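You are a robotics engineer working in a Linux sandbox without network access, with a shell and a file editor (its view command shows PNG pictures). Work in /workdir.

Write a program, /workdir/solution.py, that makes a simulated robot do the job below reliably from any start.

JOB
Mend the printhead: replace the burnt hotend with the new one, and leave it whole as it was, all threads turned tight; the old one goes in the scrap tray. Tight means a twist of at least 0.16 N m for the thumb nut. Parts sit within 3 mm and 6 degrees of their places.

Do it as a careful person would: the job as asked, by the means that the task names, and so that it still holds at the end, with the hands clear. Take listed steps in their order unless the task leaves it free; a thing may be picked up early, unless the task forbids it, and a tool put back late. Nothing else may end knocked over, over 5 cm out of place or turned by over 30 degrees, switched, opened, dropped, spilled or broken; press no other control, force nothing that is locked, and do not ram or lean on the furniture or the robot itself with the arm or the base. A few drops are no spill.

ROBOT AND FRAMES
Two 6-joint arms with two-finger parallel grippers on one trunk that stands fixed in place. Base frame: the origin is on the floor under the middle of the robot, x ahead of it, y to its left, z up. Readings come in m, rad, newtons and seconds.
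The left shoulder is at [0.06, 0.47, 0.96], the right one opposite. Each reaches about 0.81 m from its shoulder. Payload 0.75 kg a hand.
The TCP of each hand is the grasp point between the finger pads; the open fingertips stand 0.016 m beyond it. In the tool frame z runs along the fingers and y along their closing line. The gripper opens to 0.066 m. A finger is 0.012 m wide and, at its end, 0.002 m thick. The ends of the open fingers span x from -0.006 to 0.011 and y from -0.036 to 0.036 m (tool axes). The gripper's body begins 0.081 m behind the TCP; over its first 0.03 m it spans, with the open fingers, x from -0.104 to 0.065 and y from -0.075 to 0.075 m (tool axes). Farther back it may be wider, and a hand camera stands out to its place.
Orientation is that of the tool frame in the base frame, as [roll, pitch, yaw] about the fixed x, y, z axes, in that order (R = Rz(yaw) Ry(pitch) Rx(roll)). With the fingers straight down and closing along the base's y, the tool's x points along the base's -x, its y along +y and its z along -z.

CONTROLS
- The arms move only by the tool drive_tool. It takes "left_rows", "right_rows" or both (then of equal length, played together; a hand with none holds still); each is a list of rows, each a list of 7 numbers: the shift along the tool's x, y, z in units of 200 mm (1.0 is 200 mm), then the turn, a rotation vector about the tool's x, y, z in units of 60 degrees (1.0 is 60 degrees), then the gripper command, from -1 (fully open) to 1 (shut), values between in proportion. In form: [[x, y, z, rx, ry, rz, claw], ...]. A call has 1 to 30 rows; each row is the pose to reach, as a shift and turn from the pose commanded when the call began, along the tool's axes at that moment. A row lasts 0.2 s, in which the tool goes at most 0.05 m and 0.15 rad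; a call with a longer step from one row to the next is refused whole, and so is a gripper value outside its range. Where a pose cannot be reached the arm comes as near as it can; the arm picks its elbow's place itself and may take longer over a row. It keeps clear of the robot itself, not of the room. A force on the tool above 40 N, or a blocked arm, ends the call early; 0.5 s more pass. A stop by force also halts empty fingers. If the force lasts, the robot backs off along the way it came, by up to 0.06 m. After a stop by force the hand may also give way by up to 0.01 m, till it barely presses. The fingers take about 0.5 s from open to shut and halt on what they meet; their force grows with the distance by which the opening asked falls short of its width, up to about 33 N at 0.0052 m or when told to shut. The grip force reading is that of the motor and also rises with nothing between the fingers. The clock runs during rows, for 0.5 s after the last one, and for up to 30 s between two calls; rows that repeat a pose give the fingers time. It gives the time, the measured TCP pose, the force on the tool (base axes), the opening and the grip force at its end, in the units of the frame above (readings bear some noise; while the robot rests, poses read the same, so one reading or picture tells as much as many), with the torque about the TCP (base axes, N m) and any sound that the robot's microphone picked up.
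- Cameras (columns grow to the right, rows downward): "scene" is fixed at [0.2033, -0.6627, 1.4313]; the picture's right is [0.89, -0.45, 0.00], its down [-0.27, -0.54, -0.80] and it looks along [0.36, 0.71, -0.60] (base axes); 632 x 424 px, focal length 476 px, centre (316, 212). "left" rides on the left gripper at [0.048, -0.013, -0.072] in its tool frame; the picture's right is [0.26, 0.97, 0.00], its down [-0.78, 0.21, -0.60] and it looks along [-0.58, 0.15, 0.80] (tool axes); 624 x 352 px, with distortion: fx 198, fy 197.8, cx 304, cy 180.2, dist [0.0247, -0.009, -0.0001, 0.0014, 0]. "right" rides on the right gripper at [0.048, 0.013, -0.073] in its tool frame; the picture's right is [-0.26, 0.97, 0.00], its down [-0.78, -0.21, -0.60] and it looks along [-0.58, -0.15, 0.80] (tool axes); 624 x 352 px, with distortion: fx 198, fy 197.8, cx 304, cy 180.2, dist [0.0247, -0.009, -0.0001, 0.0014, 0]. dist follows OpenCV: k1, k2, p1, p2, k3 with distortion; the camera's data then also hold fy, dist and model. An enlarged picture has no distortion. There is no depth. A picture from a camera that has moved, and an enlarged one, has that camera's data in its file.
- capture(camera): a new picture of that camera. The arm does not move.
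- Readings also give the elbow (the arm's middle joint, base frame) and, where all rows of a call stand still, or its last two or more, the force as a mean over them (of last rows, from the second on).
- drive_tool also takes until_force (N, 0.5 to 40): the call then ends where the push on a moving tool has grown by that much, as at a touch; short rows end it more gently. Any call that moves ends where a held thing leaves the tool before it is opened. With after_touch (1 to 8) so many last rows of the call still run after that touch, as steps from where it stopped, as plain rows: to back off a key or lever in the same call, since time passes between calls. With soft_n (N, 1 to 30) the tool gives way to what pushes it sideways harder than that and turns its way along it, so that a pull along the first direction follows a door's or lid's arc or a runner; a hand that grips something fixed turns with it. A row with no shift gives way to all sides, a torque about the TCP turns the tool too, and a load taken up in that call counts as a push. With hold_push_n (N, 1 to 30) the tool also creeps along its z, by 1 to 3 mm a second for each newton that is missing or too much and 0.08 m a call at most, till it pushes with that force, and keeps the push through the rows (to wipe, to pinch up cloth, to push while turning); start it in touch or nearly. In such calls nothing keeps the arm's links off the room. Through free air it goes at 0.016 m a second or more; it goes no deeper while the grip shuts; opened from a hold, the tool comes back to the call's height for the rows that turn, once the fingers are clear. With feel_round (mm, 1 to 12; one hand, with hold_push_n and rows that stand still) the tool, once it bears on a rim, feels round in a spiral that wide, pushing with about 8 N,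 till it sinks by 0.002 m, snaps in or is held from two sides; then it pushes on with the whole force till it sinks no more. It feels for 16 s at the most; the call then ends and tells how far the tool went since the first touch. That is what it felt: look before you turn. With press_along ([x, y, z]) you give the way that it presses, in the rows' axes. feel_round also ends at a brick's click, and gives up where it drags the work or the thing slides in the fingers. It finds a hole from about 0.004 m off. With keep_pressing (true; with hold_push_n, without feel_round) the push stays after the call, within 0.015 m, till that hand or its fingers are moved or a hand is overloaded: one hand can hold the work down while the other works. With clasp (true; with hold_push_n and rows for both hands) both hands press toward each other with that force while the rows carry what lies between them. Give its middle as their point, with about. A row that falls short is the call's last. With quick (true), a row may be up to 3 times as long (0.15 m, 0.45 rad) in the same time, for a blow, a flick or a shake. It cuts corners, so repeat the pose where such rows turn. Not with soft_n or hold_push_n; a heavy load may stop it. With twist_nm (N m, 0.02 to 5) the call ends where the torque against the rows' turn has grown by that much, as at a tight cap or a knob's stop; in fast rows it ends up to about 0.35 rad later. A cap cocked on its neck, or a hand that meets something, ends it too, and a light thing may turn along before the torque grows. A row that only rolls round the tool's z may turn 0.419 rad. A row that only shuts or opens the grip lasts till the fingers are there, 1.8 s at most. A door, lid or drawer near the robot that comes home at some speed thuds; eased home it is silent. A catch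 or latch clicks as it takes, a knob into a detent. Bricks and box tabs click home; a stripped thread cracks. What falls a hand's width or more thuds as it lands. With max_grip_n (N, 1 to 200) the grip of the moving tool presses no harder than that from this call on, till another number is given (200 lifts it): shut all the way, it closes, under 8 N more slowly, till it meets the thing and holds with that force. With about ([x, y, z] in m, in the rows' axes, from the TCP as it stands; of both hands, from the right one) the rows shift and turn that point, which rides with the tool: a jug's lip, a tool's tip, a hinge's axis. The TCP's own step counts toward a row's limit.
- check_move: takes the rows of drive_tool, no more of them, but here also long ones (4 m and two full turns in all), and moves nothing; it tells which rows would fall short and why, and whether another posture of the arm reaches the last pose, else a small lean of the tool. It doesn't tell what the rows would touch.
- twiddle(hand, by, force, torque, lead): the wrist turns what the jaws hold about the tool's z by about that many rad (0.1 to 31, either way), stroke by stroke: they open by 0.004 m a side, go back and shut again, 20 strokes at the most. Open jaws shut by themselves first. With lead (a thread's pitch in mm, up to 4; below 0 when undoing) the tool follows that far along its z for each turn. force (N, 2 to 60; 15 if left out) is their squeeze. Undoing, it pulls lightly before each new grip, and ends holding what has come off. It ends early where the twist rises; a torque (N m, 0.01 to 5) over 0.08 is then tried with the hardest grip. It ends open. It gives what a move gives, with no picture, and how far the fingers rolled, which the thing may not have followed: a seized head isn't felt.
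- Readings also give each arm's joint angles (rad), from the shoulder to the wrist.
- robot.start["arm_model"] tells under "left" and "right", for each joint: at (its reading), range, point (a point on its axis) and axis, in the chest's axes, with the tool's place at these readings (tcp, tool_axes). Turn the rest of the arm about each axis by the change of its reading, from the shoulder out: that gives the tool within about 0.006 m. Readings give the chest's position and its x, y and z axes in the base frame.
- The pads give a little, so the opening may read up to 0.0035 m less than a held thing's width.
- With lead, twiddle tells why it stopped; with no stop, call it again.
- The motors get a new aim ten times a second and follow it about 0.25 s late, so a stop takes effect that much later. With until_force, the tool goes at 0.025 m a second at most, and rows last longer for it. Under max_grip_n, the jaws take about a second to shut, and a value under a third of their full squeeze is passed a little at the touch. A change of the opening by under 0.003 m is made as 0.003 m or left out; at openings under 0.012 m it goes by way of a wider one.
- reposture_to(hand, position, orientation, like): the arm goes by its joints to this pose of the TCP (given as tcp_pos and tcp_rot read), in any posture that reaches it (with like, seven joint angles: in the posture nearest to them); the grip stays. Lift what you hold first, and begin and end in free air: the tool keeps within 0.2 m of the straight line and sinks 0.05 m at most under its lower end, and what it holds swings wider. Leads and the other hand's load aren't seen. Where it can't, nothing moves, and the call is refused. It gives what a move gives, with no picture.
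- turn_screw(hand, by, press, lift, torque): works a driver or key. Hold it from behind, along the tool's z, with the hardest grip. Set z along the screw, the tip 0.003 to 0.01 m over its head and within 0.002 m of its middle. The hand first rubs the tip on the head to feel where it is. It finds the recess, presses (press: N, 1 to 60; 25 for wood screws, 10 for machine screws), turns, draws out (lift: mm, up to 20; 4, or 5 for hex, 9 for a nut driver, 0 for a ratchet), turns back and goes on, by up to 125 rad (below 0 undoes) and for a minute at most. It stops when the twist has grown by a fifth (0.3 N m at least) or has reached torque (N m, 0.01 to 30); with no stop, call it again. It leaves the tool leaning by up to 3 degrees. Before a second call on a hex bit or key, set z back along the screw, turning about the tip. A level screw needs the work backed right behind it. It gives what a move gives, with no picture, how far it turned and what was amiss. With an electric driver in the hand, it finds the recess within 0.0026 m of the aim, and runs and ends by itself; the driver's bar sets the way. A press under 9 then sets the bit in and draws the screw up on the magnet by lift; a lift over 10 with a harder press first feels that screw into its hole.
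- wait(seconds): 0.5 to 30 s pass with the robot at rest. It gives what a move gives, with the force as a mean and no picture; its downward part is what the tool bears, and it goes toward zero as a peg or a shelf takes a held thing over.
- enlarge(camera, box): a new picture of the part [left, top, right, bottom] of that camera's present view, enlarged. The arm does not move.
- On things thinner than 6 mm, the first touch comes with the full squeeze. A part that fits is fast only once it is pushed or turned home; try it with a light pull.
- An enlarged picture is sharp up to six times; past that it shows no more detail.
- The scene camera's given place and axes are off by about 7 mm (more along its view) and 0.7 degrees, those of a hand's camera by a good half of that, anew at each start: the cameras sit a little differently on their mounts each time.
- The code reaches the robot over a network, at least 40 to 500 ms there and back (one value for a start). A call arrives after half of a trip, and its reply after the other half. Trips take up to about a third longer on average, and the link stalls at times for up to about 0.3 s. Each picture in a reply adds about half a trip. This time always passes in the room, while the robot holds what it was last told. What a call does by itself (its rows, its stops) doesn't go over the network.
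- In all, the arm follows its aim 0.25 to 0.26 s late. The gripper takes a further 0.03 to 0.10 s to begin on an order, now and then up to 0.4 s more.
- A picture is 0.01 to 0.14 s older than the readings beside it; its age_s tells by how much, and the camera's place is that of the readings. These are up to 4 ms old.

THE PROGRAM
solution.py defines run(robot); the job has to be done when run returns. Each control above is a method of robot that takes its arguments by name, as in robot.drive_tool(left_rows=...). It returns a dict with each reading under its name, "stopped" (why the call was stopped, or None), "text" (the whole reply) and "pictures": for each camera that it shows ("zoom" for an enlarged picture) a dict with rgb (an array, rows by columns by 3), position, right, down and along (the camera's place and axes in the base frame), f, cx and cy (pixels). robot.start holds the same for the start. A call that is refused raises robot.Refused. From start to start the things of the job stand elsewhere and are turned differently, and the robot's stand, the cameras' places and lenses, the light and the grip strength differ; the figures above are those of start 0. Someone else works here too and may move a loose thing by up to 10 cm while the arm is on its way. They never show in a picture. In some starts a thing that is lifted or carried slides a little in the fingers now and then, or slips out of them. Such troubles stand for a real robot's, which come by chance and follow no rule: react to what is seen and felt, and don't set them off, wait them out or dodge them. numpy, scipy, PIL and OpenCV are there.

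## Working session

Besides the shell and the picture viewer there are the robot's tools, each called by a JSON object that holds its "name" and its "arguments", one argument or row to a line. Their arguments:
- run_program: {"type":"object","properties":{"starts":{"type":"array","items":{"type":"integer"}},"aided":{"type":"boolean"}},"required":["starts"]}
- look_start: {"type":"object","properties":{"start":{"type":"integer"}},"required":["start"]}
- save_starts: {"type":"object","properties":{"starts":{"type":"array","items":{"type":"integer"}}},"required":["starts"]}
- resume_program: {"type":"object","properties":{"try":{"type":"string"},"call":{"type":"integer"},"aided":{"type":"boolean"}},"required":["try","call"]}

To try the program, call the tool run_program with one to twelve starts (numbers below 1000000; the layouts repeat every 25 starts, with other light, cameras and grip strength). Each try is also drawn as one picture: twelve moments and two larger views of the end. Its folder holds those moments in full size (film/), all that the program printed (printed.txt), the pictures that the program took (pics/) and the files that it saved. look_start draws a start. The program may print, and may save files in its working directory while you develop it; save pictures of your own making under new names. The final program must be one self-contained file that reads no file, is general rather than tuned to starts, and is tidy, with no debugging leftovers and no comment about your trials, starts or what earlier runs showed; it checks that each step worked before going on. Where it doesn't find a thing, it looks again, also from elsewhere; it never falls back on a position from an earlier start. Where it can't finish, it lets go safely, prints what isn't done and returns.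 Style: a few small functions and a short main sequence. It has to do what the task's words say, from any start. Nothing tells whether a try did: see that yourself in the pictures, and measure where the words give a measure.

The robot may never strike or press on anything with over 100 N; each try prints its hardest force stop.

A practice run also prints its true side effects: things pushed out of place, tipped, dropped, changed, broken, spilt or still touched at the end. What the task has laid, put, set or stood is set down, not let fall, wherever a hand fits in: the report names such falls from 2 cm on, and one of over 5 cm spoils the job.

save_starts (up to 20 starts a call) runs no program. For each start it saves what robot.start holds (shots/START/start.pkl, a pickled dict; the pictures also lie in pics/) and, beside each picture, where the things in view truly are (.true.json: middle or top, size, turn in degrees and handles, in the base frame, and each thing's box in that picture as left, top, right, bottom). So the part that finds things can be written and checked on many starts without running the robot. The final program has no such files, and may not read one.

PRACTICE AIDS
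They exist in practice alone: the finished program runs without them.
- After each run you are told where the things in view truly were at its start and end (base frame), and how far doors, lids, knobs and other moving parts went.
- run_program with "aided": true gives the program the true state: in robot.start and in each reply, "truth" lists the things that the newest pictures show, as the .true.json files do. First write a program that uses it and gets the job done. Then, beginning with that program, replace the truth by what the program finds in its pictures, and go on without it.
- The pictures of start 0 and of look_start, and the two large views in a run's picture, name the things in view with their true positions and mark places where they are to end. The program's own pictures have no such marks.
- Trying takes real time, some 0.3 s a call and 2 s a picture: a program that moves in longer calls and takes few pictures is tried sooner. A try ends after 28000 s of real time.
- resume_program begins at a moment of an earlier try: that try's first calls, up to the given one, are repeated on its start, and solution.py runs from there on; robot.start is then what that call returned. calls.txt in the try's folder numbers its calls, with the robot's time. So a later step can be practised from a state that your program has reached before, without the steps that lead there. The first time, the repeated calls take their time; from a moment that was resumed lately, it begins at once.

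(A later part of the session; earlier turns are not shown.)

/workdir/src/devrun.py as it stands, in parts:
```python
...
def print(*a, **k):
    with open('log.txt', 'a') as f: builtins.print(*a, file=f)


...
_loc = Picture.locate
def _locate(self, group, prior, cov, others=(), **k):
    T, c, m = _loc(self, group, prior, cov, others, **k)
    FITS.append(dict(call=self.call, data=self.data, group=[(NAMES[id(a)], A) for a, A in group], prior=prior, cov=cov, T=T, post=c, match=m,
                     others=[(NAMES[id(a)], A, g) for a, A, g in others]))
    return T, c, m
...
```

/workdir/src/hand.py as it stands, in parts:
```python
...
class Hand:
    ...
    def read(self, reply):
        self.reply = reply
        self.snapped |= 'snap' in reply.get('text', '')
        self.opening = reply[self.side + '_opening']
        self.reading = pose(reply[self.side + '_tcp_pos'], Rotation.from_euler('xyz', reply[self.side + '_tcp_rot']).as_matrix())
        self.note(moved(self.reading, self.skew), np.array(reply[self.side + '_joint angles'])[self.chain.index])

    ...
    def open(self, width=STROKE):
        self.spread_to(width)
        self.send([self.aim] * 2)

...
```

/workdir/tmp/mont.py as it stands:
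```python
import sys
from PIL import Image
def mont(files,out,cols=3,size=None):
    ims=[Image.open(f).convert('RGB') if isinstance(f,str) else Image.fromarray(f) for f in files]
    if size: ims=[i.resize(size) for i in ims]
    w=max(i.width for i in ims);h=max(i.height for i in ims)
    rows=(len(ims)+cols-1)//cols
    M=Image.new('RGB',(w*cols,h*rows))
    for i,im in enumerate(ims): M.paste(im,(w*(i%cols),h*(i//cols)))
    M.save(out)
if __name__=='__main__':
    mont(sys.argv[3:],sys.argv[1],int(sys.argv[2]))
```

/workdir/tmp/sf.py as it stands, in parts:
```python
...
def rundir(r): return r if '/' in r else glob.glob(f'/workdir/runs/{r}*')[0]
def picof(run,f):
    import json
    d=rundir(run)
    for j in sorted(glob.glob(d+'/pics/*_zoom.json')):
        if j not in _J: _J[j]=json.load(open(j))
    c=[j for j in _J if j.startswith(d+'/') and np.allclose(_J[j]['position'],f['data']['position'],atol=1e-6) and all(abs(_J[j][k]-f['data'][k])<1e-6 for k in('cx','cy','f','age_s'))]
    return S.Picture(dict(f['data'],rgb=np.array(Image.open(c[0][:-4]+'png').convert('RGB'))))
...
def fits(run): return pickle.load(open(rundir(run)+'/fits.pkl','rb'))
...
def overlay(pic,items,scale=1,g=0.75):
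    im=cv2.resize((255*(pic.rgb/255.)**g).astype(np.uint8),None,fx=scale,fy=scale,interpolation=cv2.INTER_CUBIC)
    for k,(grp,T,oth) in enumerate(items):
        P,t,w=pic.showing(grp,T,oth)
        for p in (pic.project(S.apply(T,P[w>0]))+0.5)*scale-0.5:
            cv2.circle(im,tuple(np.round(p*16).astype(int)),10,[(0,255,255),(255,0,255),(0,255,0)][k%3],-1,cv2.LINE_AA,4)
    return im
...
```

```bash
cd /workdir; cat src/vis.py; echo -e "\nRESUME, LAST = None, None" > src/cfg.py; ./b.sh src/devrun.py src/cfg.py src/x17.py
```

```text
import contextlib
import functools
import itertools
from dataclasses import dataclass

import cv2
import numpy as np
from scipy.spatial import ConvexHull
from scipy.spatial.distance import cdist
from scipy.spatial.transform import Rotation

MM = 0.001
DEG = np.pi / 180


# ---------------------------------------------------------------- geometry

def pose(p=(0, 0, 0), R=None):
    T = np.eye(4)
    T[:3, 3] = p
    if R is not None:
        T[:3, :3] = R
    return T


def rot(v):
    return Rotation.from_rotvec(v).as_matrix()


def rotvec(R):
    return Rotation.from_matrix(R).as_rotvec()


def planar(x, y, z, yaw):
    return pose((x, y, z), rot((0, 0, yaw)))


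def yaw_of(T):
    return np.arctan2(T[1, 0], T[0, 0])


def inv(T):
    return pose(-T[:3, :3].T @ T[:3, 3], T[:3, :3].T)


def apply(T, X):
    return np.asarray(X) @ T[:3, :3].T + T[:3, 3]


def gap(A, B):
    """Shift and turn, in the outer frame's axes, that take pose A to pose B."""
    return np.r_[B[:3, 3] - A[:3, 3], rotvec(B[:3, :3] @ A[:3, :3].T)]


def moved(T, d):
    return pose(T[:3, 3] + d[:3], rot(d[3:]) @ T[:3, :3])


def raised(T, dz):
    return pose(T[:3, 3] + (0, 0, dz), T[:3, :3])


def norm(v):
    return np.linalg.norm(v, axis=-1)


# ---------------------------------------------------------------- shapes (sizes in mm)

def outline(lx, ly, r, z, at=(0, 0), n=5):
    """Rectangle at height z whose corners are cut by arcs of n points."""
    pts = []
    for k, (sx, sy) in enumerate([(1, 1), (-1, 1), (-1, -1), (1, -1)]):
        for a in (k + np.linspace(0, 1, n)) * np.pi / 2:
            pts.append((at[0] + sx * (lx / 2 - r) + r * np.cos(a), at[1] + sy * (ly / 2 - r) + r * np.sin(a), z))
    return np.array(pts)


def circle(r, z, at=(0, 0), n=24):
    a = np.arange(n) * 2 * np.pi / n
    return np.c_[at[0] + r * np.cos(a), at[1] + r * np.sin(a), np.full(n, z)]


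def slab(lx, ly, r, z0, z1, at=(0, 0), top=0.0, foot=0.0, n=5):
    """Corner points of a rounded block with chamfers at its top and foot."""
    levels = [(z0, foot), (z1, top)] + [(z, 0) for z, c in [(z0 + foot, foot), (z1 - top, top)] if c]
    return np.vstack([outline(lx - 2 * c, ly - 2 * c, max(r - c, 0.05), z, at, n) for z, c in levels])


def rod(r, z0, z1, at=(0, 0), n=24):
    return np.vstack([circle(r, z0, at, n), circle(r, z1, at, n)])


class Model:
    """Convex solids, and loops drawn on upward faces, as points along their edges, which may be rough.

    Shades only hide and touch other things; of a hollow model, nothing else does."""

    def __init__(self, solids, loops=(), shades=(), pitch=1.5, rough=0.0, hollow=False):
        up = np.array([0, 0, 1.0])
        self.rough = rough * MM
        self.solids = [pts * MM for pts in [*solids, *shades]]
        self.planes, edges, base = [], [], 0
        for k, pts in enumerate([*solids, *shades]):
            hull = ConvexHull(pts)
            self.planes.append(np.unique(hull.equations.round(5), axis=0) * [1, 1, 1, MM])
            normal = hull.equations[:, :3]
            for f, others in enumerate(hull.neighbors if k < len(solids) else ()):
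                for j, g in enumerate(others):
                    if g > f and normal[f] @ normal[g] < 0.999:
                        edges.append((*(base + np.delete(hull.simplices[f], j)), normal[f], normal[g], k))
            base += len(pts) * (k < len(solids))
        if hollow:
            del self.solids[:len(solids)], self.planes[:len(solids)]
        for pts in loops:
            edges += [(base + i, base + (i + 1) % len(pts), up, up, -1) for i in range(len(pts))]
            base += len(pts)
        self.corners = np.vstack([*solids, *loops]) * MM
        a, b, n1, n2, owner = map(np.array, zip(*edges))
        span = self.corners[b] - self.corners[a]
        count = np.maximum(1, np.round(norm(span) / (pitch * MM))).astype(int)
        e = np.repeat(np.arange(len(a)), count)
        self.ends = a[e], b[e], np.concatenate([(np.arange(c) + 0.5) / c for c in count])[:, None]
        self.points = self.corners[a[e]] + span[e] * self.ends[2]
        self.size = norm(np.vstack(self.solids)).max()
        self.tangent = (span / norm(span)[:, None])[e]
        self.length = (norm(span) / count)[e] / (pitch * MM)
        self.n1, self.n2, self.owner = n1[e], n2[e], owner[e]
        self.crease = (np.sum(self.n1 * self.n2, 1) < 0.5) | (self.owner < 0)

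    def facing(self, eye):
        """Which edge points make an outline or a sharp crease as seen from eye, and which an outline."""
        ray = eye - self.points
        f1, f2 = np.sum(ray * self.n1, 1) > 0, np.sum(ray * self.n2, 1) > 0
        return (f1 != f2) | (f1 & f2 & self.crease), f1 != f2

    def hides(self, eye, X, grow=-0.1 * MM):
        """Which of the points X lie behind this model as seen from eye."""
        hidden = np.zeros(len(X), bool)
        for planes in self.planes:
            d0 = X @ planes[:, :3].T + planes[:, 3] - grow
            d1 = eye @ planes[:, :3].T + planes[:, 3] - grow
            t = d0 / (d0 - d1 + 1e-12)
            enter = np.where(d0 > 0, np.where(d1 > 0, 9, t), 0).max(1)
            leave = np.where((d1 > 0) & (d0 <= 0), t, 1).min(1)
            hidden |= enter < leave
        return hidden

    def holds(self, X, grow):
        """Whether any of the points X lies within grow of this model."""
        return any(np.any((X @ planes[:, :3].T + planes[:, 3]).max(1) < grow) for planes in self.planes)


def touching(these, those, margin):
    """Whether two lists of posed models come within margin of each other."""
    for a, A in these:
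        for b, B in those:
            T = inv(B) @ A
            if norm(T[:3, 3]) < a.size + b.size + margin and (
                    b.holds(apply(T, a.points[::4]), margin) or a.holds(apply(inv(T), b.points[::4]), margin)):
                return True
    return False


# ---------------------------------------------------------------- pictures

class Picture:
    """An enlarged (distortion-free) picture; poses are given in its camera's frame."""

    def __init__(self, data):
        self.rgb = data['rgb']
        self.f = np.array([data['f'], data.get('fy', data['f'])])
        self.c = np.array([data['cx'], data['cy']]) - 0.5
        self.size = np.array(self.rgb.shape[1::-1])
        self.given = pose(data['position'], Rotation.from_matrix(
            np.c_[data['right'], data['down'], data['along']]).as_matrix())
        self.tone = cv2.GaussianBlur(self.rgb.astype(np.float32), (0, 0), 0.7)

    def project(self, X):
        return X[..., :2] / np.maximum(X[..., 2:], 1e-3) * self.f + self.c

    def ray(self, px):
        px = np.asarray(px, float)
        return np.concatenate([(px - self.c) / self.f, np.ones(px.shape[:-1] + (1,))], -1)

    def sample(self, image, px):
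        px = px.astype(np.float32)
        return cv2.remap(image, px[..., 0], px[..., 1], cv2.INTER_LINEAR, borderMode=cv2.BORDER_REPLICATE)

    def white(self):
        light = self.tone.sum(2)
        return np.median(self.tone[light >= np.percentile(light, 90)], 0)

    def share(self, colour, X, white):
        """The share of the points X at which the picture has this colour."""
        return colour(*(self.sample(self.tone, self.project(X)[None])[0] / white).T, 1).mean()

    def patches(self, colour, others, white, grow=5):
        """The pixels of each of the patches of a colour that the other things do not cover."""
        ground = cv2.medianBlur(self.rgb, 61).astype(np.float32)
        odd = norm(self.tone - ground) / (norm(ground) + 20)
        mask = colour(*(self.tone / white).transpose(2, 0, 1), odd).astype(np.uint8)
        for model, T, _ in others:
            for solid in model.solids:
                px = np.clip(self.project(apply(T, solid)), -9999, 9999).astype(np.int32)
                cv2.fillConvexPoly(mask, cv2.convexHull(px), 0)
                cv2.polylines(mask, [cv2.convexHull(px)], True, 0, grow)
        mask = cv2.morphologyEx(mask, cv2.MORPH_OPEN, np.ones((2, 2)))
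        count, label = cv2.connectedComponents(cv2.dilate(mask, np.ones((grow, grow))))
        return [np.argwhere((label == k) & (mask > 0))[:, ::-1] for k in range(1, count)]

    def visible(self, model, T, others=()):
        """Indices of the model's edge points that show, and their weights."""
        shown, rim = model.facing(inv(T)[:3, 3])
        i = np.flatnonzero(shown)
        X = apply(T, model.points[i])
        px = self.project(X)
        i = i[(X[:, 2] > 0.02) & np.all((px > 4) & (px < self.size - 5), 1)]
        i = i[(model.owner[i] < 0) | ~model.hides(inv(T)[:3, 3], model.points[i])]
        for other, To, grow in others:
            i = i[~other.hides(inv(To)[:3, 3], apply(inv(To) @ T, model.points[i]), grow)]
        return i, model.length[i] * np.where(rim[i] | (model.owner[i] < 0), 1.0, 0.5)

    def normals(self, X, tangent):
        px = self.project(X)
        t = self.project(X + 1e-4 * tangent) - px
        t /= norm(t)[..., None] + 1e-9
        return px, t[..., ::-1] * [1, -1]

    def edges(self, px, n, reach, grain=1.0):
        """Offsets and strengths of colour edges along the normals n through the pixels px."""
        s = np.arange(-reach - 2, reach + 3)
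        line = px[:, None] + s[None, :, None] * n[:, None]
        t = (n[:, ::-1] * [1, -1])[:, None]
        profile = sum(self.sample(self.tone, line + k * grain * t) for k in (-1.5, 0, 1.5)) / 3
        g = norm(profile[:, 2:] - profile[:, :-2])
        left, mid, right = g[:, :-2], g[:, 1:-1], g[:, 2:]
        contrast = mid / (profile[:, 2:-2].mean(2) + 30)
        peak = (mid > left) & (mid >= right) & (contrast > 0.05)
        offset = s[2:-2] + 0.5 * (left - right) / np.minimum(left - 2 * mid + right, -1e-6)
        return np.where(peak, offset, 1e3), np.where(peak, contrast / (contrast + 0.25), 0)

    def showing(self, group, T, others):
        """Visible edge points, their tangents and weights, of models posed within a group."""
        out = []
        for k, (model, A) in enumerate(group):
            mates = [(m, T @ B, -0.1 * MM) for j, (m, B) in enumerate(group) if j != k]
            i, w = self.visible(model, T @ A, mates + list(others))
            out.append((apply(A, model.points[i]), model.tangent[i] @ A[:3, :3].T, w))
        return [np.concatenate(x) for x in zip(*out)]

    def fit(self, group, T, prior, cov, others, blur=4.0):
        """Draw a group's edges onto the picture's, from pose T. Gives pose, covariance and matched share."""
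        pull = np.linalg.inv(cov)
        grain = max(1, group[0][0].rough * self.f[0] / T[2, 3])
        for k, width in enumerate(np.maximum(grain, np.r_[np.geomspace(blur, 1, 7), 1, 1])):
            if k % 3 == 0:
                P, tangent, w = self.showing(group, T, others)
            if w.sum() < 15:
                return T, cov, 0.0
            X = apply(T, P)
            px, n = self.normals(X, tangent @ T[:3, :3].T)
            offsets, strength = self.edges(px, n, int(2.5 * width) + 1, grain)
            score = strength * np.exp(-0.5 * (offsets / width) ** 2)
            best = np.arange(len(X)), score.argmax(1)
            g = np.c_[n * self.f, -np.sum(n * (px - self.c), 1)] / X[:, 2:]
            J = np.c_[g, np.cross(X - T[:3, 3], g)]
            W = w * score[best] / (2 * width) ** 2
            info = J.T @ (J * W[:, None]) + pull
            T = moved(T, np.linalg.solve(info, J.T @ (W * offsets[best]) + pull @ gap(T, prior)))
        return T, np.linalg.inv(info), float(w @ (score[best] > 0.1) / w.sum())

    def edge_maps(self):
        """Nearness to an edge, for each of eight directions."""
        gx, gy = (cv2.Sobel(self.tone, -1, *d) / 4 for d in [(1, 0), (0, 1)])
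        level = self.tone.mean(2) + 30
        maps = []
        for a in np.arange(8) * np.pi / 8:
            along = norm(gx * np.cos(a) + gy * np.sin(a)) - norm(gy * np.cos(a) - gx * np.sin(a))
            c = np.maximum(along / level - 0.03, 0).astype(np.float32)
            maps.append(cv2.GaussianBlur(cv2.dilate(c / (c + 0.15), np.ones((3, 3))), (0, 0), 1.5))
        return np.array(maps)

    def search(self, group, prior, cov, others, tries=6000, keep=4):
        """The likeliest poses among many drawn about the prior, with their scores."""
        P, tangent, w = self.showing(group, prior, others)
        if w.sum() < 15:
            return []
        rng = np.random.default_rng(0)
        i = rng.choice(len(P), 160, p=w / w.sum())
        root = np.linalg.cholesky(cov)
        z = rng.normal(size=(tries, 6))
        for spread in (0.3, 0.12, 0):
            d = z @ root.T
            R = (rot(d[:, 3:]) @ prior[:3, :3]).transpose(0, 2, 1)
            px, n = self.normals(P[i] @ R + (prior[:3, 3] + d[:, :3])[:, None], tangent[i] @ R)
            u, v = np.clip(np.round(px), 0, self.size - 1).astype(int).transpose(2, 0, 1)
            way = np.round(np.arctan2(n[..., 1], n[..., 0]) * 8 / np.pi).astype(int) % 8
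            score = self.edge_maps[way, v, u].mean(1)
            top = np.argsort(-score)[:40]
            if spread:
                z = np.repeat(z[top], tries // 120, 0)
                z += spread * rng.normal(size=z.shape)
        picks = []
        for k in np.argsort(-score)[:300]:
            if len(picks) < keep and all(norm(z[k] - z[j]) > 0.6 for j in picks):
                picks.append(k)
        return [(score[k], moved(prior, d[k])) for k in picks]

    def likenesses(self, model, px, turns, depth):
        """For each of the turns, the place at which the model best covers these pixels, and the misfit."""
        ways, rays = circle(1, 0, n=16)[:, :2], self.ray(px)
        hull = model.corners[ConvexHull(model.corners).vertices]
        X = (hull - hull.mean(0)) @ turns.transpose(0, 2, 1) + rays.mean(0) * depth
        own = ((X[..., :2] / X[..., 2:] - rays.mean(0)[:2]) @ ways.T).max(1)
        seen = (rays[:, :2] @ ways.T).max(0)
        a, b = (extent - extent @ ways @ ways.T / 8 for extent in (own, seen))
        scale = (a @ b / norm(a) ** 2)[:, None]
        middles = np.c_[(seen - scale * own) @ ways / 8, np.ones(len(turns))] * depth / scale
        return middles - turns @ hull.mean(0), norm(a * scale - b) / norm(b)

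    def locate(self, group, prior, cov, others=(), start=None):
        """Fit a group near its prior pose, searching wider if that does not match well."""
        best = self.fit(group, prior if start is None else start, prior, cov, others)
        if best[2] < 0.88:
            for _, T in self.search(group, prior, cov, others):
                best = max(best, self.fit(group, T, prior, cov, others, 3.0), key=lambda f: f[2])
        return best
```

{"name": "run_program", "arguments": {
  "starts": [42,43,44,45,46,47,49],
  "aided": true
}}

```text
start 42: the program ran to its end; ended at 9 s after 5 calls; force stops 0; side effects: none; picture: runs/043_start42/film.png
truly, at the start (base frame, m): print head stand middle [0.514, 0.286, 0.782], turned -65.0 degrees; new hotend middle [0.657, 0.065, 0.76], turned 93.0 degrees; clamp plate middle [0.51, 0.295, 0.788], turned -65.0 degrees; heat sink fan middle [0.51, 0.295, 0.799], turned -65.0 degrees; fan guard middle [0.51, 0.295, 0.811], turned -65.0 degrees; air duct middle [0.494, 0.33, 0.776], turned -65.0 degrees; thumb nut middle [0.537, 0.285, 0.821], turned -65.0 degrees; thumb nut middle [0.484, 0.304, 0.821], turned -65.0 degrees; burnt hotend middle [0.507, 0.301, 0.772], turned 138.0 degrees; scrap tray top [0.667, -0.317, 0.752], turned -89.0 degrees; print head board middle [0.592, -0.124, 0.744], turned -89.0 degrees
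truly, at the end (base frame, m): print head stand middle [0.514, 0.286, 0.782], turned -65.0 degrees; new hotend middle [0.657, 0.065, 0.76], turned 93.0 degrees; clamp plate middle [0.51, 0.295, 0.788], turned -65.0 degrees; heat sink fan middle [0.51, 0.295, 0.799], turned -65.0 degrees; fan guard middle [0.51, 0.295, 0.811], turned -65.0 degrees; air duct middle [0.494, 0.33, 0.776], turned -65.0 degrees; thumb nut middle [0.537, 0.285, 0.821], turned -65.0 degrees; thumb nut middle [0.484, 0.304, 0.821], turned -65.0 degrees; burnt hotend middle [0.507, 0.301, 0.772], turned 138.0 degrees; scrap tray top [0.667, -0.317, 0.752], turned -89.0 degrees; scrap tray middle [0.667, -0.317, 0.763], turned -89.0 degrees; print head board middle [0.592, -0.124, 0.744], turned -89.0 degrees; print head leaflet middle [0.862, -0.15, 0.873], turned -90.0 degrees
CRASH 5 TypeError('_locate() takes from 4 to 5 positional arguments but 6 were given')

start 43: the program ran to its end; ended at 10 s after 5 calls; force stops 0; side effects: none; picture: runs/043_start43/film.png
truly, at the start (base frame, m): print head stand middle [0.556, 0.349, 0.782], turned -118.0 degrees; new hotend middle [0.645, 0.039, 0.76], turned 95.0 degrees; clamp plate middle [0.561, 0.358, 0.788], turned -118.0 degrees; heat sink fan middle [0.561, 0.358, 0.799], turned -118.0 degrees; fan guard middle [0.561, 0.358, 0.811], turned -118.0 degrees; air duct middle [0.58, 0.392, 0.776], turned -118.0 degrees; thumb nut middle [0.569, 0.331, 0.821], turned -118.0 degrees; thumb nut middle [0.553, 0.385, 0.821], turned -118.0 degrees; scrap tray top [0.662, -0.342, 0.752], turned -87.0 degrees; print head board middle [0.583, -0.151, 0.744], turned -87.0 degrees
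truly, at the end (base frame, m): print head stand middle [0.556, 0.349, 0.782], turned -118.0 degrees; new hotend middle [0.645, 0.039, 0.76], turned 95.0 degrees; clamp plate middle [0.561, 0.358, 0.788], turned -118.0 degrees; heat sink fan middle [0.561, 0.358, 0.799], turned -118.0 degrees; fan guard middle [0.561, 0.358, 0.811], turned -118.0 degrees; air duct middle [0.58, 0.392, 0.776], turned -118.0 degrees; thumb nut middle [0.569, 0.331, 0.821], turned -118.0 degrees; thumb nut middle [0.553, 0.385, 0.821], turned -118.0 degrees; scrap tray top [0.662, -0.342, 0.752], turned -87.0 degrees; scrap tray middle [0.662, -0.342, 0.763], turned -87.0 degrees; print head board middle [0.583, -0.151, 0.744], turned -87.0 degrees; print head leaflet middle [0.863, -0.158, 0.873], turned -90.0 degrees
CRASH 5 TypeError('_locate() takes from 4 to 5 positional arguments but 6 were given')

start 44: the program ran to its end; ended at 9 s after 5 calls; force stops 0; side effects: none; picture: runs/043_start44/film.png
truly, at the start (base frame, m): print head stand middle [0.57, 0.381, 0.782], turned -130.0 degrees; new hotend middle [0.644, 0.048, 0.76], turned 93.0 degrees; clamp plate middle [0.577, 0.389, 0.788], turned -130.0 degrees; heat sink fan middle [0.577, 0.389, 0.799], turned -130.0 degrees; fan guard middle [0.577, 0.389, 0.811], turned -130.0 degrees; air duct middle [0.602, 0.419, 0.776], turned -130.0 degrees; thumb nut middle [0.579, 0.361, 0.821], turned -130.0 degrees; thumb nut middle [0.574, 0.417, 0.821], turned -130.0 degrees; scrap tray top [0.654, -0.334, 0.752], turned -89.0 degrees; print head board middle [0.579, -0.141, 0.744], turned -89.0 degrees
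truly, at the end (base frame, m): print head stand middle [0.57, 0.381, 0.782], turned -130.0 degrees; new hotend middle [0.644, 0.048, 0.76], turned 93.0 degrees; clamp plate middle [0.577, 0.389, 0.788], turned -130.0 degrees; heat sink fan middle [0.577, 0.389, 0.799], turned -130.0 degrees; fan guard middle [0.577, 0.389, 0.811], turned -130.0 degrees; air duct middle [0.602, 0.419, 0.776], turned -130.0 degrees; thumb nut middle [0.579, 0.361, 0.821], turned -130.0 degrees; thumb nut middle [0.574, 0.417, 0.821], turned -130.0 degrees; scrap tray top [0.654, -0.334, 0.752], turned -89.0 degrees; scrap tray middle [0.654, -0.334, 0.763], turned -89.0 degrees; print head board middle [0.579, -0.141, 0.744], turned -89.0 degrees; print head leaflet middle [0.852, -0.108, 0.873], turned -89.0 degrees
CRASH 5 TypeError('_locate() takes from 4 to 5 positional arguments but 6 were given')

start 45: the program ran to its end; ended at 10 s after 5 calls; force stops 0; side effects: none; picture: runs/043_start45/film.png
truly, at the start (base frame, m): print head stand middle [0.516, 0.284, 0.782], turned -100.0 degrees; new hotend middle [0.647, 0.044, 0.76], turned 92.0 degrees; clamp plate middle [0.517, 0.294, 0.788], turned -100.0 degrees; heat sink fan middle [0.517, 0.294, 0.799], turned -100.0 degrees; fan guard middle [0.517, 0.294, 0.811], turned -100.0 degrees; air duct middle [0.524, 0.333, 0.776], turned -100.0 degrees; thumb nut middle [0.534, 0.271, 0.821], turned -100.0 degrees; thumb nut middle [0.501, 0.317, 0.821], turned -100.0 degrees; scrap tray top [0.65, -0.338, 0.752], turned -90.0 degrees; print head board middle [0.578, -0.143, 0.744], turned -90.0 degrees
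truly, at the end (base frame, m): print head stand middle [0.516, 0.284, 0.782], turned -100.0 degrees; new hotend middle [0.647, 0.044, 0.76], turned 92.0 degrees; clamp plate middle [0.517, 0.294, 0.788], turned -100.0 degrees; heat sink fan middle [0.517, 0.294, 0.799], turned -100.0 degrees; fan guard middle [0.517, 0.294, 0.811], turned -100.0 degrees; air duct middle [0.524, 0.333, 0.776], turned -100.0 degrees; thumb nut middle [0.534, 0.271, 0.821], turned -100.0 degrees; thumb nut middle [0.501, 0.317, 0.821], turned -100.0 degrees; scrap tray top [0.65, -0.338, 0.752], turned -90.0 degrees; scrap tray middle [0.65, -0.338, 0.763], turned -90.0 degrees; print head board middle [0.578, -0.143, 0.744], turned -90.0 degrees; print head leaflet middle [0.856, -0.175, 0.873], turned -91.0 degrees
CRASH 5 TypeError('_locate() takes from 4 to 5 positional arguments but 6 were given')

start 46: the program ran to its end; ended at 9 s after 5 calls; force stops 0; side effects: none; picture: runs/043_start46/film.png
truly, at the start (base frame, m): print head stand middle [0.583, 0.28, 0.782], turned -105.0 degrees; new hotend middle [0.651, 0.061, 0.76], turned 93.0 degrees; clamp plate middle [0.585, 0.289, 0.788], turned -105.0 degrees; heat sink fan middle [0.585, 0.289, 0.799], turned -105.0 degrees; fan guard middle [0.585, 0.289, 0.811], turned -105.0 degrees; air duct middle [0.596, 0.327, 0.776], turned -105.0 degrees; thumb nut middle [0.599, 0.265, 0.821], turned -105.0 degrees; thumb nut middle [0.571, 0.314, 0.821], turned -105.0 degrees; scrap tray top [0.659, -0.32, 0.752], turned -89.0 degrees; print head board middle [0.585, -0.127, 0.744], turned -89.0 degrees
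truly, at the end (base frame, m): print head stand middle [0.583, 0.28, 0.782], turned -105.0 degrees; new hotend middle [0.651, 0.061, 0.76], turned 93.0 degrees; clamp plate middle [0.585, 0.289, 0.788], turned -105.0 degrees; heat sink fan middle [0.585, 0.289, 0.799], turned -105.0 degrees; fan guard middle [0.585, 0.289, 0.811], turned -105.0 degrees; air duct middle [0.596, 0.327, 0.776], turned -105.0 degrees; thumb nut middle [0.599, 0.265, 0.821], turned -105.0 degrees; thumb nut middle [0.571, 0.314, 0.821], turned -105.0 degrees; scrap tray top [0.659, -0.32, 0.752], turned -89.0 degrees; scrap tray middle [0.659, -0.32, 0.763], turned -89.0 degrees; print head board middle [0.585, -0.127, 0.744], turned -89.0 degrees; print head leaflet middle [0.86, -0.113, 0.873], turned -91.0 degrees
CRASH 5 TypeError('_locate() takes from 4 to 5 positional arguments but 6 were given')

start 47: the program ran to its end; ended at 10 s after 5 calls; force stops 0; side effects: none; picture: runs/043_start47/film.png
truly, at the start (base frame, m): print head stand middle [0.567, 0.366, 0.782], turned -74.0 degrees; new hotend middle [0.658, 0.059, 0.76], turned 90.0 degrees; clamp plate middle [0.564, 0.375, 0.788], turned -74.0 degrees; heat sink fan middle [0.564, 0.375, 0.799], turned -74.0 degrees; fan guard middle [0.564, 0.375, 0.811], turned -74.0 degrees; air duct middle [0.553, 0.413, 0.776], turned -74.0 degrees; thumb nut middle [0.589, 0.362, 0.821], turned -74.0 degrees; thumb nut middle [0.539, 0.389, 0.821], turned -74.0 degrees; scrap tray top [0.644, -0.323, 0.752], turned -92.0 degrees; print head board middle [0.581, -0.126, 0.744], turned -92.0 degrees
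truly, at the end (base frame, m): print head stand middle [0.567, 0.366, 0.782], turned -74.0 degrees; new hotend middle [0.658, 0.059, 0.76], turned 90.0 degrees; clamp plate middle [0.564, 0.375, 0.788], turned -74.0 degrees; heat sink fan middle [0.564, 0.375, 0.799], turned -74.0 degrees; fan guard middle [0.564, 0.375, 0.811], turned -74.0 degrees; air duct middle [0.553, 0.413, 0.776], turned -74.0 degrees; thumb nut middle [0.589, 0.362, 0.821], turned -74.0 degrees; thumb nut middle [0.539, 0.389, 0.821], turned -74.0 degrees; scrap tray top [0.644, -0.323, 0.752], turned -92.0 degrees; scrap tray middle [0.644, -0.323, 0.763], turned -92.0 degrees; print head board middle [0.581, -0.126, 0.744], turned -92.0 degrees; print head leaflet middle [0.859, -0.14, 0.873], turned -89.0 degrees
CRASH 5 TypeError('_locate() takes from 4 to 5 positional arguments but 6 were given')

start 49: the program ran to its end; ended at 10 s after 5 calls; force stops 0; side effects: none; picture: runs/043_start49/film.png
truly, at the start (base frame, m): print head stand middle [0.517, 0.344, 0.782], turned -64.0 degrees; new hotend middle [0.65, 0.063, 0.76], turned 91.0 degrees; clamp plate middle [0.513, 0.353, 0.788], turned -64.0 degrees; heat sink fan middle [0.513, 0.353, 0.799], turned -64.0 degrees; fan guard middle [0.513, 0.353, 0.811], turned -64.0 degrees; air duct middle [0.496, 0.388, 0.776], turned -64.0 degrees; thumb nut middle [0.54, 0.344, 0.821], turned -64.0 degrees; thumb nut middle [0.486, 0.362, 0.821], turned -64.0 degrees; burnt hotend middle [0.51, 0.359, 0.772], turned 139.0 degrees; scrap tray top [0.645, -0.319, 0.752], turned -91.0 degrees; print head board middle [0.578, -0.123, 0.744], turned -91.0 degrees
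truly, at the end (base frame, m): print head stand middle [0.517, 0.344, 0.782], turned -64.0 degrees; new hotend middle [0.65, 0.063, 0.76], turned 91.0 degrees; clamp plate middle [0.513, 0.353, 0.788], turned -64.0 degrees; heat sink fan middle [0.513, 0.353, 0.799], turned -64.0 degrees; fan guard middle [0.513, 0.353, 0.811], turned -64.0 degrees; air duct middle [0.496, 0.388, 0.776], turned -64.0 degrees; thumb nut middle [0.54, 0.344, 0.821], turned -64.0 degrees; thumb nut middle [0.486, 0.362, 0.821], turned -64.0 degrees; burnt hotend middle [0.51, 0.359, 0.772], turned 139.0 degrees; scrap tray top [0.645, -0.319, 0.752], turned -91.0 degrees; scrap tray middle [0.645, -0.319, 0.763], turned -91.0 degrees; print head board middle [0.578, -0.123, 0.744], turned -91.0 degrees; print head leaflet middle [0.855, -0.187, 0.873], turned -90.0 degrees
CRASH 5 TypeError('_locate() takes from 4 to 5 positional arguments but 6 were given')
```

```bash
cd /workdir; sed -i 's/def _locate(self, group, prior, cov, others=(), \*\*k):/def _locate(self, group, prior, cov, others=(), start=None):/; s/T, c, m = _loc(self, group, prior, cov, others, \*\*k)/T, c, m = _loc(self, group, prior, cov, others, start)/' src/devrun.py; grep -n "_loc" src/devrun.py; python3 -m pyflakes solution.py 2>/dev/null | head; ./b.sh src/devrun.py src/cfg.py src/x17.py; rm -rf runs/043_*
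```

```text
39:_loc = Picture.locate
40:def _locate(self, group, prior, cov, others=(), start=None):
41:    T, c, m = _loc(self, group, prior, cov, others, start)
45:Picture.locate = _locate
```

{"name": "run_program", "arguments": {
  "starts": [42],
  "aided": true
}}

```text
start 42: the program ran to its end; ended at 238 s after 125 calls; force stops 0; side effects: none; picture: runs/044_start42/film.png
truly, at the start (base frame, m): print head stand middle [0.514, 0.286, 0.782], turned -65.0 degrees; new hotend middle [0.657, 0.065, 0.76], turned 93.0 degrees; clamp plate middle [0.51, 0.295, 0.788], turned -65.0 degrees; heat sink fan middle [0.51, 0.295, 0.799], turned -65.0 degrees; fan guard middle [0.51, 0.295, 0.811], turned -65.0 degrees; air duct middle [0.494, 0.33, 0.776], turned -65.0 degrees; thumb nut middle [0.537, 0.285, 0.821], turned -65.0 degrees; thumb nut middle [0.484, 0.304, 0.821], turned -65.0 degrees; burnt hotend middle [0.507, 0.301, 0.772], turned 138.0 degrees; scrap tray top [0.667, -0.317, 0.752], turned -89.0 degrees; print head board middle [0.592, -0.124, 0.744], turned -89.0 degrees
truly, at the end (base frame, m): print head stand middle [0.515, 0.286, 0.782], turned -65.0 degrees; new hotend middle [0.657, 0.065, 0.76], turned 93.0 degrees; clamp plate middle [0.51, 0.295, 0.788], turned -65.0 degrees; heat sink fan middle [0.51, 0.295, 0.799], turned -65.0 degrees; fan guard middle [0.51, 0.295, 0.811], turned -65.0 degrees; air duct middle [0.494, 0.33, 0.776], turned -65.0 degrees; thumb nut middle [0.503, 0.315, 0.825], turned 7.0 degrees; thumb nut middle [0.484, 0.305, 0.821], turned -65.0 degrees; burnt hotend middle [0.507, 0.301, 0.772], turned 127.0 degrees; scrap tray top [0.667, -0.317, 0.752], turned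 -89.0 degrees; scrap tray middle [0.667, -0.317, 0.763], turned -89.0 degrees; print head board middle [0.592, -0.124, 0.744], turned -89.0 degrees; print head leaflet middle [0.862, -0.15, 0.873], turned -90.0 degrees
CRASH 125 Trouble('the thumb nut is nowhere to be seen')
```

```bash
cd /workdir; tail -40 runs/044_start42/log.txt | cut -c1-220; cat tmp/ms.py; ls runs/044_start42/pics | tail -30
```

```text
  survey 93 thumb nut [array([534., 250., 794.])]
  recognise 94 thumb nut [534. 250. 794.] False False [([0.503, 0.315, 0.825], 36), ([0.484, 0.305, 0.821], 0)]
  survey 96 thumb nut []
  survey 98 thumb nut [array([534., 249., 794.])]
  recognise 99 thumb nut [534. 249. 794.] False False [([0.503, 0.315, 0.825], 36), ([0.484, 0.305, 0.821], 0)]
  survey 101 thumb nut []
  survey 103 thumb nut [array([529., 419., 749.])]
  recognise 104 thumb nut [529. 419. 749.] False False [([0.503, 0.315, 0.825], 36), ([0.484, 0.305, 0.821], 0)]
  survey 106 thumb nut []
  match 108 stand 0.93 [ 0.44 -1.13  0.48] [-0.06 -0.06 -0.06] f=388
  inspect 108 thumb nut 0.34 None
  recognise 109 thumb nut [512. 296. 820.] False False [([0.503, 0.315, 0.825], 36), ([0.484, 0.305, 0.821], 0)]
  rummage 109 thumb nut False 5.6
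  survey 111 thumb nut []
  survey 113 thumb nut []
  survey 115 thumb nut []
  survey 117 thumb nut []
  survey 119 thumb nut []
  survey 121 thumb nut []
> recover call 121 t=233.4 left
> recover call 123 t=235.7 right
Traceback (most recent call last):
  File "solution.py", line 1844, in run
    try: main(spy)
         ~~~~^^^^^
  File "solution.py", line 1926, in main
    attempt(bench, step, *args)
    ~~~~~~~^^^^^^^^^^^^^^^^^^^^
  File "solution.py", line 2002, in attempt
    return step(bench, *args)
  File "solution.py", line 1653, in take_off
    trace(bench, part)
    ~~~~~^^^^^^^^^^^^^
  File "solution.py", line 1449, in trace
    bench.find(bench.left, thing, first=3 * (thing.model is HOTEND))
    ~~~~~~~~~~^^^^^^^^^^^^^^^^^^^^^^^^^^^^^^^^^^^^^^^^^^^^^^^^^^^^^^
  File "solution.py", line 1149, in find
    raise Trouble(f'the {thing.name} is nowhere to be seen')
<run_path>.Trouble: the thumb nut is nowhere to be seen

"ms.py cols run:call ... [-p]"
from sf import *
ims=[]
for a in sys.argv[2:]:
    if a.startswith('-'): continue
    run,cs=a.split(':'); F=fits(run)
    for c in map(int,cs.split(',')):
        fs=[f for f in F if f['call']==c]; last={}
        for f in fs:
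            k=f['group'][0][0]
            if k not in last or f['match']>=last[k]['match']: last[k]=f
        pic=picof(run,fs[0])
        im=overlay(pic,[] if '-p' in sys.argv else [(unpack(f)[0],f['T'],unpack(f)[1]) for f in last.values()])
        cv2.putText(im,f'{run[4:]} {c} '+' '.join(f"{k}:{f['match']:.2f}" for k,f in last.items()),(4,16),0,0.55,(255,0,0),2);ims.append(im)
mont(ims,'/workdir/tmp/a.png',int(sys.argv[1]))
118_zoom.json
118_zoom.png
120_zoom.json
120_zoom.png
121_zoom.json
121_zoom.png
123_zoom.json
123_zoom.png
126_zoom.json
126_zoom.png
127_zoom.json
127_zoom.png
129_zoom.json
129_zoom.png
131_zoom.json
131_zoom.png
132_zoom.json
132_zoom.png
135_zoom.json
135_zoom.png
137_zoom.json
137_zoom.png
139_zoom.json
139_zoom.png
141_zoom.json
141_zoom.png
144_zoom.json
144_zoom.png
146_zoom.json
146_zoom.png
```

```bash
cd /workdir; grep -n "DROP\|rummage\|recognise\|inspect" runs/044_start42/log.txt | cut -c1-220; cd tmp; cat sf.py; python3 - <<E
from sf import *
F=fits('044_start42')
print(sorted({f['call'] for f in F}))
E
```

```text
4:  recognise 5 scrap tray [ 677. -333.  766.] True 0 [(None, None), ([0.667, -0.317, 0.763], 0)]
9:  recognise 15 stand [551. 245. 796.] True 0 [([0.514, 0.286, 0.782], 0)]
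13:  recognise 23 new hotend [451.  71. 764.] False False [([0.657, 0.065, 0.76], 90)]
15:  recognise 24 new hotend [657.  68. 764.] True 0 [([0.657, 0.065, 0.76], 90)]
32:  DROP 63 thumb nut from [-20.   1.  99.] to (array([-20.,   1.,  85.]), 36) (array([-19., -20.,  81.]), 0) stand [([0.515, 0.286, 0.782], -65.0)]
35:Trying again: DROPPED.
37:  inspect 71 thumb nut 0.42 None
38:  recognise 72 thumb nut [485. 306. 827.] False False [([0.503, 0.315, 0.825], 36), ([0.484, 0.305, 0.821], 0)]
39:  rummage 72 thumb nut False 5.9
42:  recognise 77 thumb nut [534. 251. 794.] False False [([0.503, 0.315, 0.825], 36), ([0.484, 0.305, 0.821], 0)]
46:  recognise 84 thumb nut [538. 250. 794.] False False [([0.503, 0.315, 0.825], 36), ([0.484, 0.305, 0.821], 0)]
48:  recognise 87 thumb nut [540. 384. 749.] False False [([0.503, 0.315, 0.825], 36), ([0.484, 0.305, 0.821], 0)]
49:  recognise 88 thumb nut [539. 249. 794.] False False [([0.503, 0.315, 0.825], 36), ([0.484, 0.305, 0.821], 0)]
51:  inspect 90 thumb nut 0.36 None
52:  recognise 91 thumb nut [484. 305. 827.] False False [([0.503, 0.315, 0.825], 36), ([0.484, 0.305, 0.821], 0)]
53:  rummage 91 thumb nut False 5.6
55:  recognise 94 thumb nut [534. 250. 794.] False False [([0.503, 0.315, 0.825], 36), ([0.484, 0.305, 0.821], 0)]
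58:  recognise 99 thumb nut [534. 249. 794.] False False [([0.503, 0.315, 0.825], 36), ([0.484, 0.305, 0.821], 0)]
61:  recognise 104 thumb nut [529. 419. 749.] False False [([0.503, 0.315, 0.825], 36), ([0.484, 0.305, 0.821], 0)]
64:  inspect 108 thumb nut 0.34 None
65:  recognise 109 thumb nut [512. 296. 820.] False False [([0.503, 0.315, 0.825], 36), ([0.484, 0.305, 0.821], 0)]
66:  rummage 109 thumb nut False 5.6
"show fits: sf.py run cols call..."
import sys,pickle,glob,re
sys.path[:0]=['/workdir','/workdir/tmp']
import numpy as np,cv2
from PIL import Image
import types
S=types.ModuleType('S');sys.modules['S']=S
exec(''.join(open(f'/workdir/src/{f}.py').read() for f in('vis','est','parts','hand','bench','job')),S.__dict__)
from mont import mont
np.set_printoptions(precision=2,suppress=True,linewidth=200)
def model(n): return S.FINGERS[int(n[1:])] if n in('F1','F-1') else getattr(S,n)
def rundir(r): return r if '/' in r else glob.glob(f'/workdir/runs/{r}*')[0]
def picof(run,f):
    import json
    d=rundir(run)
    for j in sorted(glob.glob(d+'/pics/*_zoom.json')):
        if j not in _J: _J[j]=json.load(open(j))
    c=[j for j in _J if j.startswith(d+'/') and np.allclose(_J[j]['position'],f['data']['position'],atol=1e-6) and all(abs(_J[j][k]-f['data'][k])<1e-6 for k in('cx','cy','f','age_s'))]
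    return S.Picture(dict(f['data'],rgb=np.array(Image.open(c[0][:-4]+'png').convert('RGB'))))
_J={}
def fits(run): return pickle.load(open(rundir(run)+'/fits.pkl','rb'))
def unpack(f): return [(model(n),A) for n,A in f['group']],[(model(n),A,g) for n,A,g in f['others']]
def overlay(pic,items,scale=1,g=0.75):
    im=cv2.resize((255*(pic.rgb/255.)**g).astype(np.uint8),None,fx=scale,fy=scale,interpolation=cv2.INTER_CUBIC)
    for k,(grp,T,oth) in enumerate(items):
        P,t,w=pic.showing(grp,T,oth)
        for p in (pic.project(S.apply(T,P[w>0]))+0.5)*scale-0.5:
            cv2.circle(im,tuple(np.round(p*16).astype(int)),10,[(0,255,255),(255,0,255),(0,255,0)][k%3],-1,cv2.LINE_AA,4)
    return im
def show(run,calls,cols=3,scale=1,plain=False):
    F=fits(run);ims=[]
    for c in calls:
        fs=[f for f in F if f['call']==c]
        last={}
        for f in fs:
            k=f['group'][0][0]
            if k not in last or f['match']>=last[k]['match']: last[k]=f
        pic=picof(run,fs[0])
        im=overlay(pic,[] if plain else [(unpack(f)[0],f['T'],unpack(f)[1]) for f in last.values()],scale)
        cv2.putText(im,f'{c} '+' '.join(f"{k}:{f['match']:.2f}" for k,f in last.items()),(4,16),0,0.55,(255,0,0),2);ims.append(im)
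    mont(ims,'/workdir/tmp/a.png',cols)
if __name__=='__main__':
    a=[x for x in sys.argv[1:] if not x.startswith('-')]
    show(a[0],[int(x) for x in a[2:]],int(a[1]),1.5 if '-b' in sys.argv else 1,'-p' in sys.argv)
def shots(run): return pickle.load(open(rundir(run)+'/shots.pkl','rb'))
[2, 5, 7, 9, 12, 15, 17, 19, 24, 26, 28, 32, 35, 38, 41, 45, 48, 51, 59, 60, 71, 90, 108]
```

```bash
cd /workdir/tmp; python3 - <<E
from sf import *
import json
d=rundir('044_start42')
print(open(d+'/calls.txt').read().split('\n')[66:76])
F=fits('044_start42')
ims=[]
for c in (71,90,108):
    f=[f for f in F if f['call']==c][0]
    pic=picof('044_start42',f); ims.append(overlay(pic,[]))
for p in sorted(glob.glob(d+'/pics/*_zoom.png')):
    n=int(p.split('/')[-1][:3])
    if 70<n<95: print(n,end=' ')
mont(ims,'/workdir/tmp/a.png',2)
E
```

```text
['67 146.7 s drive_tool', '68 147.7 s drive_tool', '69 152.7 s drive_tool', '70 154.1 s drive_tool', '71 154.2 s enlarge', '72 159.7 s enlarge', '73 162.2 s drive_tool', '74 162.3 s enlarge', '75 164.3 s drive_tool', '76 164.4 s enlarge']
75 76 89 90 93 
```

View /workdir/tmp/a.png

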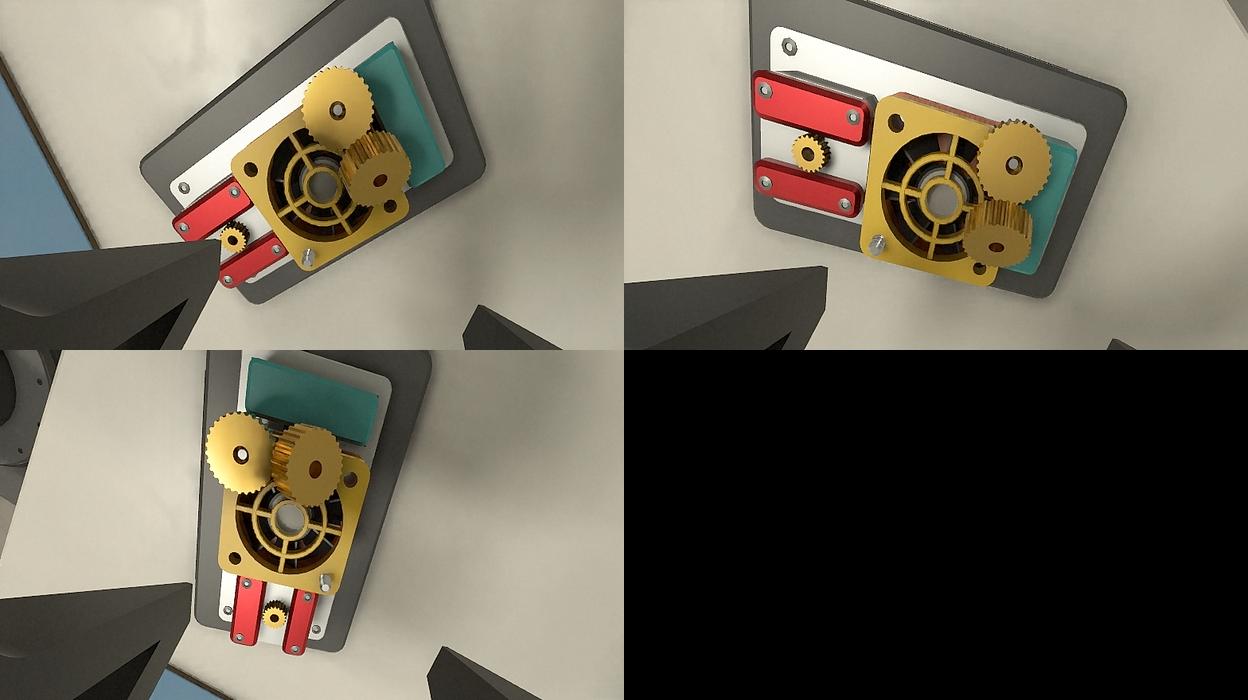

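```bash
cd /workdir; ls runs/044_start42/*.pkl | tr '\n' ' '; cat tmp/st.py tmp/sub.py; ls tmp/*.py | tr '\n' ' '
```

```text
runs/044_start42/fits.pkl runs/044_start42/log.pkl runs/044_start42/state_1.pkl runs/044_start42/sur_101.pkl runs/044_start42/sur_103.pkl runs/044_start42/sur_106.pkl runs/044_start42/sur_111.pkl runs/044_start42/sur_113.pkl runs/044_start42/sur_115.pkl runs/044_start42/sur_117.pkl runs/044_start42/sur_119.pkl runs/044_start42/sur_121.pkl runs/044_start42/sur_14.pkl runs/044_start42/sur_22.pkl runs/044_start42/sur_4.pkl runs/044_start42/sur_74.pkl runs/044_start42/sur_76.pkl runs/044_start42/sur_79.pkl runs/044_start42/sur_81.pkl runs/044_start42/sur_83.pkl runs/044_start42/sur_86.pkl runs/044_start42/sur_93.pkl runs/044_start42/sur_96.pkl runs/044_start42/sur_98.pkl "load a dev state offline"
from sf import *
def state(run,k):
    class Up(pickle.Unpickler):
        def persistent_load(s,k): return None if k=='spy' else S.FINGERS[int(k[1:])] if k in('F1','F-1') else getattr(S,k)
    n,(b,_)=Up(open(rundir(run)+f'/state_{k}.pkl','rb')).load(); return b
def sub(f,*pairs):
    s=open(f'/workdir/src/{f}.py').read()
    for a,b in pairs:
        assert a in s,(f,a)
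        s=s.replace(a,b)
    open(f'/workdir/src/{f}.py','w').write(s)
def cut(f,a,b,new):
    s=open(f'/workdir/src/{f}.py').read()
    i=s.index(a);j=s.index(b,i+1) if b else len(s)
    open(f'/workdir/src/{f}.py','w').write(s[:i]+new+s[j:])
tmp/an1.py tmp/b1.py tmp/b2.py tmp/b3.py tmp/b4.py tmp/b5.py tmp/ba.py tmp/c1.py tmp/c2.py tmp/cal.py tmp/col.py tmp/e.py tmp/e1.py tmp/e2.py tmp/e3.py tmp/e4.py tmp/ent.py tmp/f1.py tmp/flip.py tmp/fuzz.py tmp/fz2.py tmp/g.py tmp/gauge.py tmp/k1.py tmp/k2.py tmp/kin.py tmp/kp.py tmp/kp2.py tmp/lg.py tmp/lg2.py tmp/m1.py tmp/mock.py tmp/mont.py tmp/ms.py tmp/nutfit.py tmp/off.py tmp/ov.py tmp/pk.py tmp/q1.py tmp/q10.py tmp/q11.py tmp/q12.py tmp/q13.py tmp/q14.py tmp/q2.py tmp/q20.py tmp/q21.py tmp/q22.py tmp/q23.py tmp/q3.py tmp/q4.py tmp/q5.py tmp/q6.py tmp/q7.py tmp/q8.py tmp/q9.py tmp/r1.py tmp/rec.py tmp/sf.py tmp/spec.py tmp/ss.py tmp/st.py tmp/str.py tmp/sub.py tmp/tb.py tmp/touch.py tmp/v.py tmp/vt.py tmp/w4.py tmp/wall.py tmp/wall2.py tmp/wall3.py tmp/x13.py tmp/x13b.py 
```

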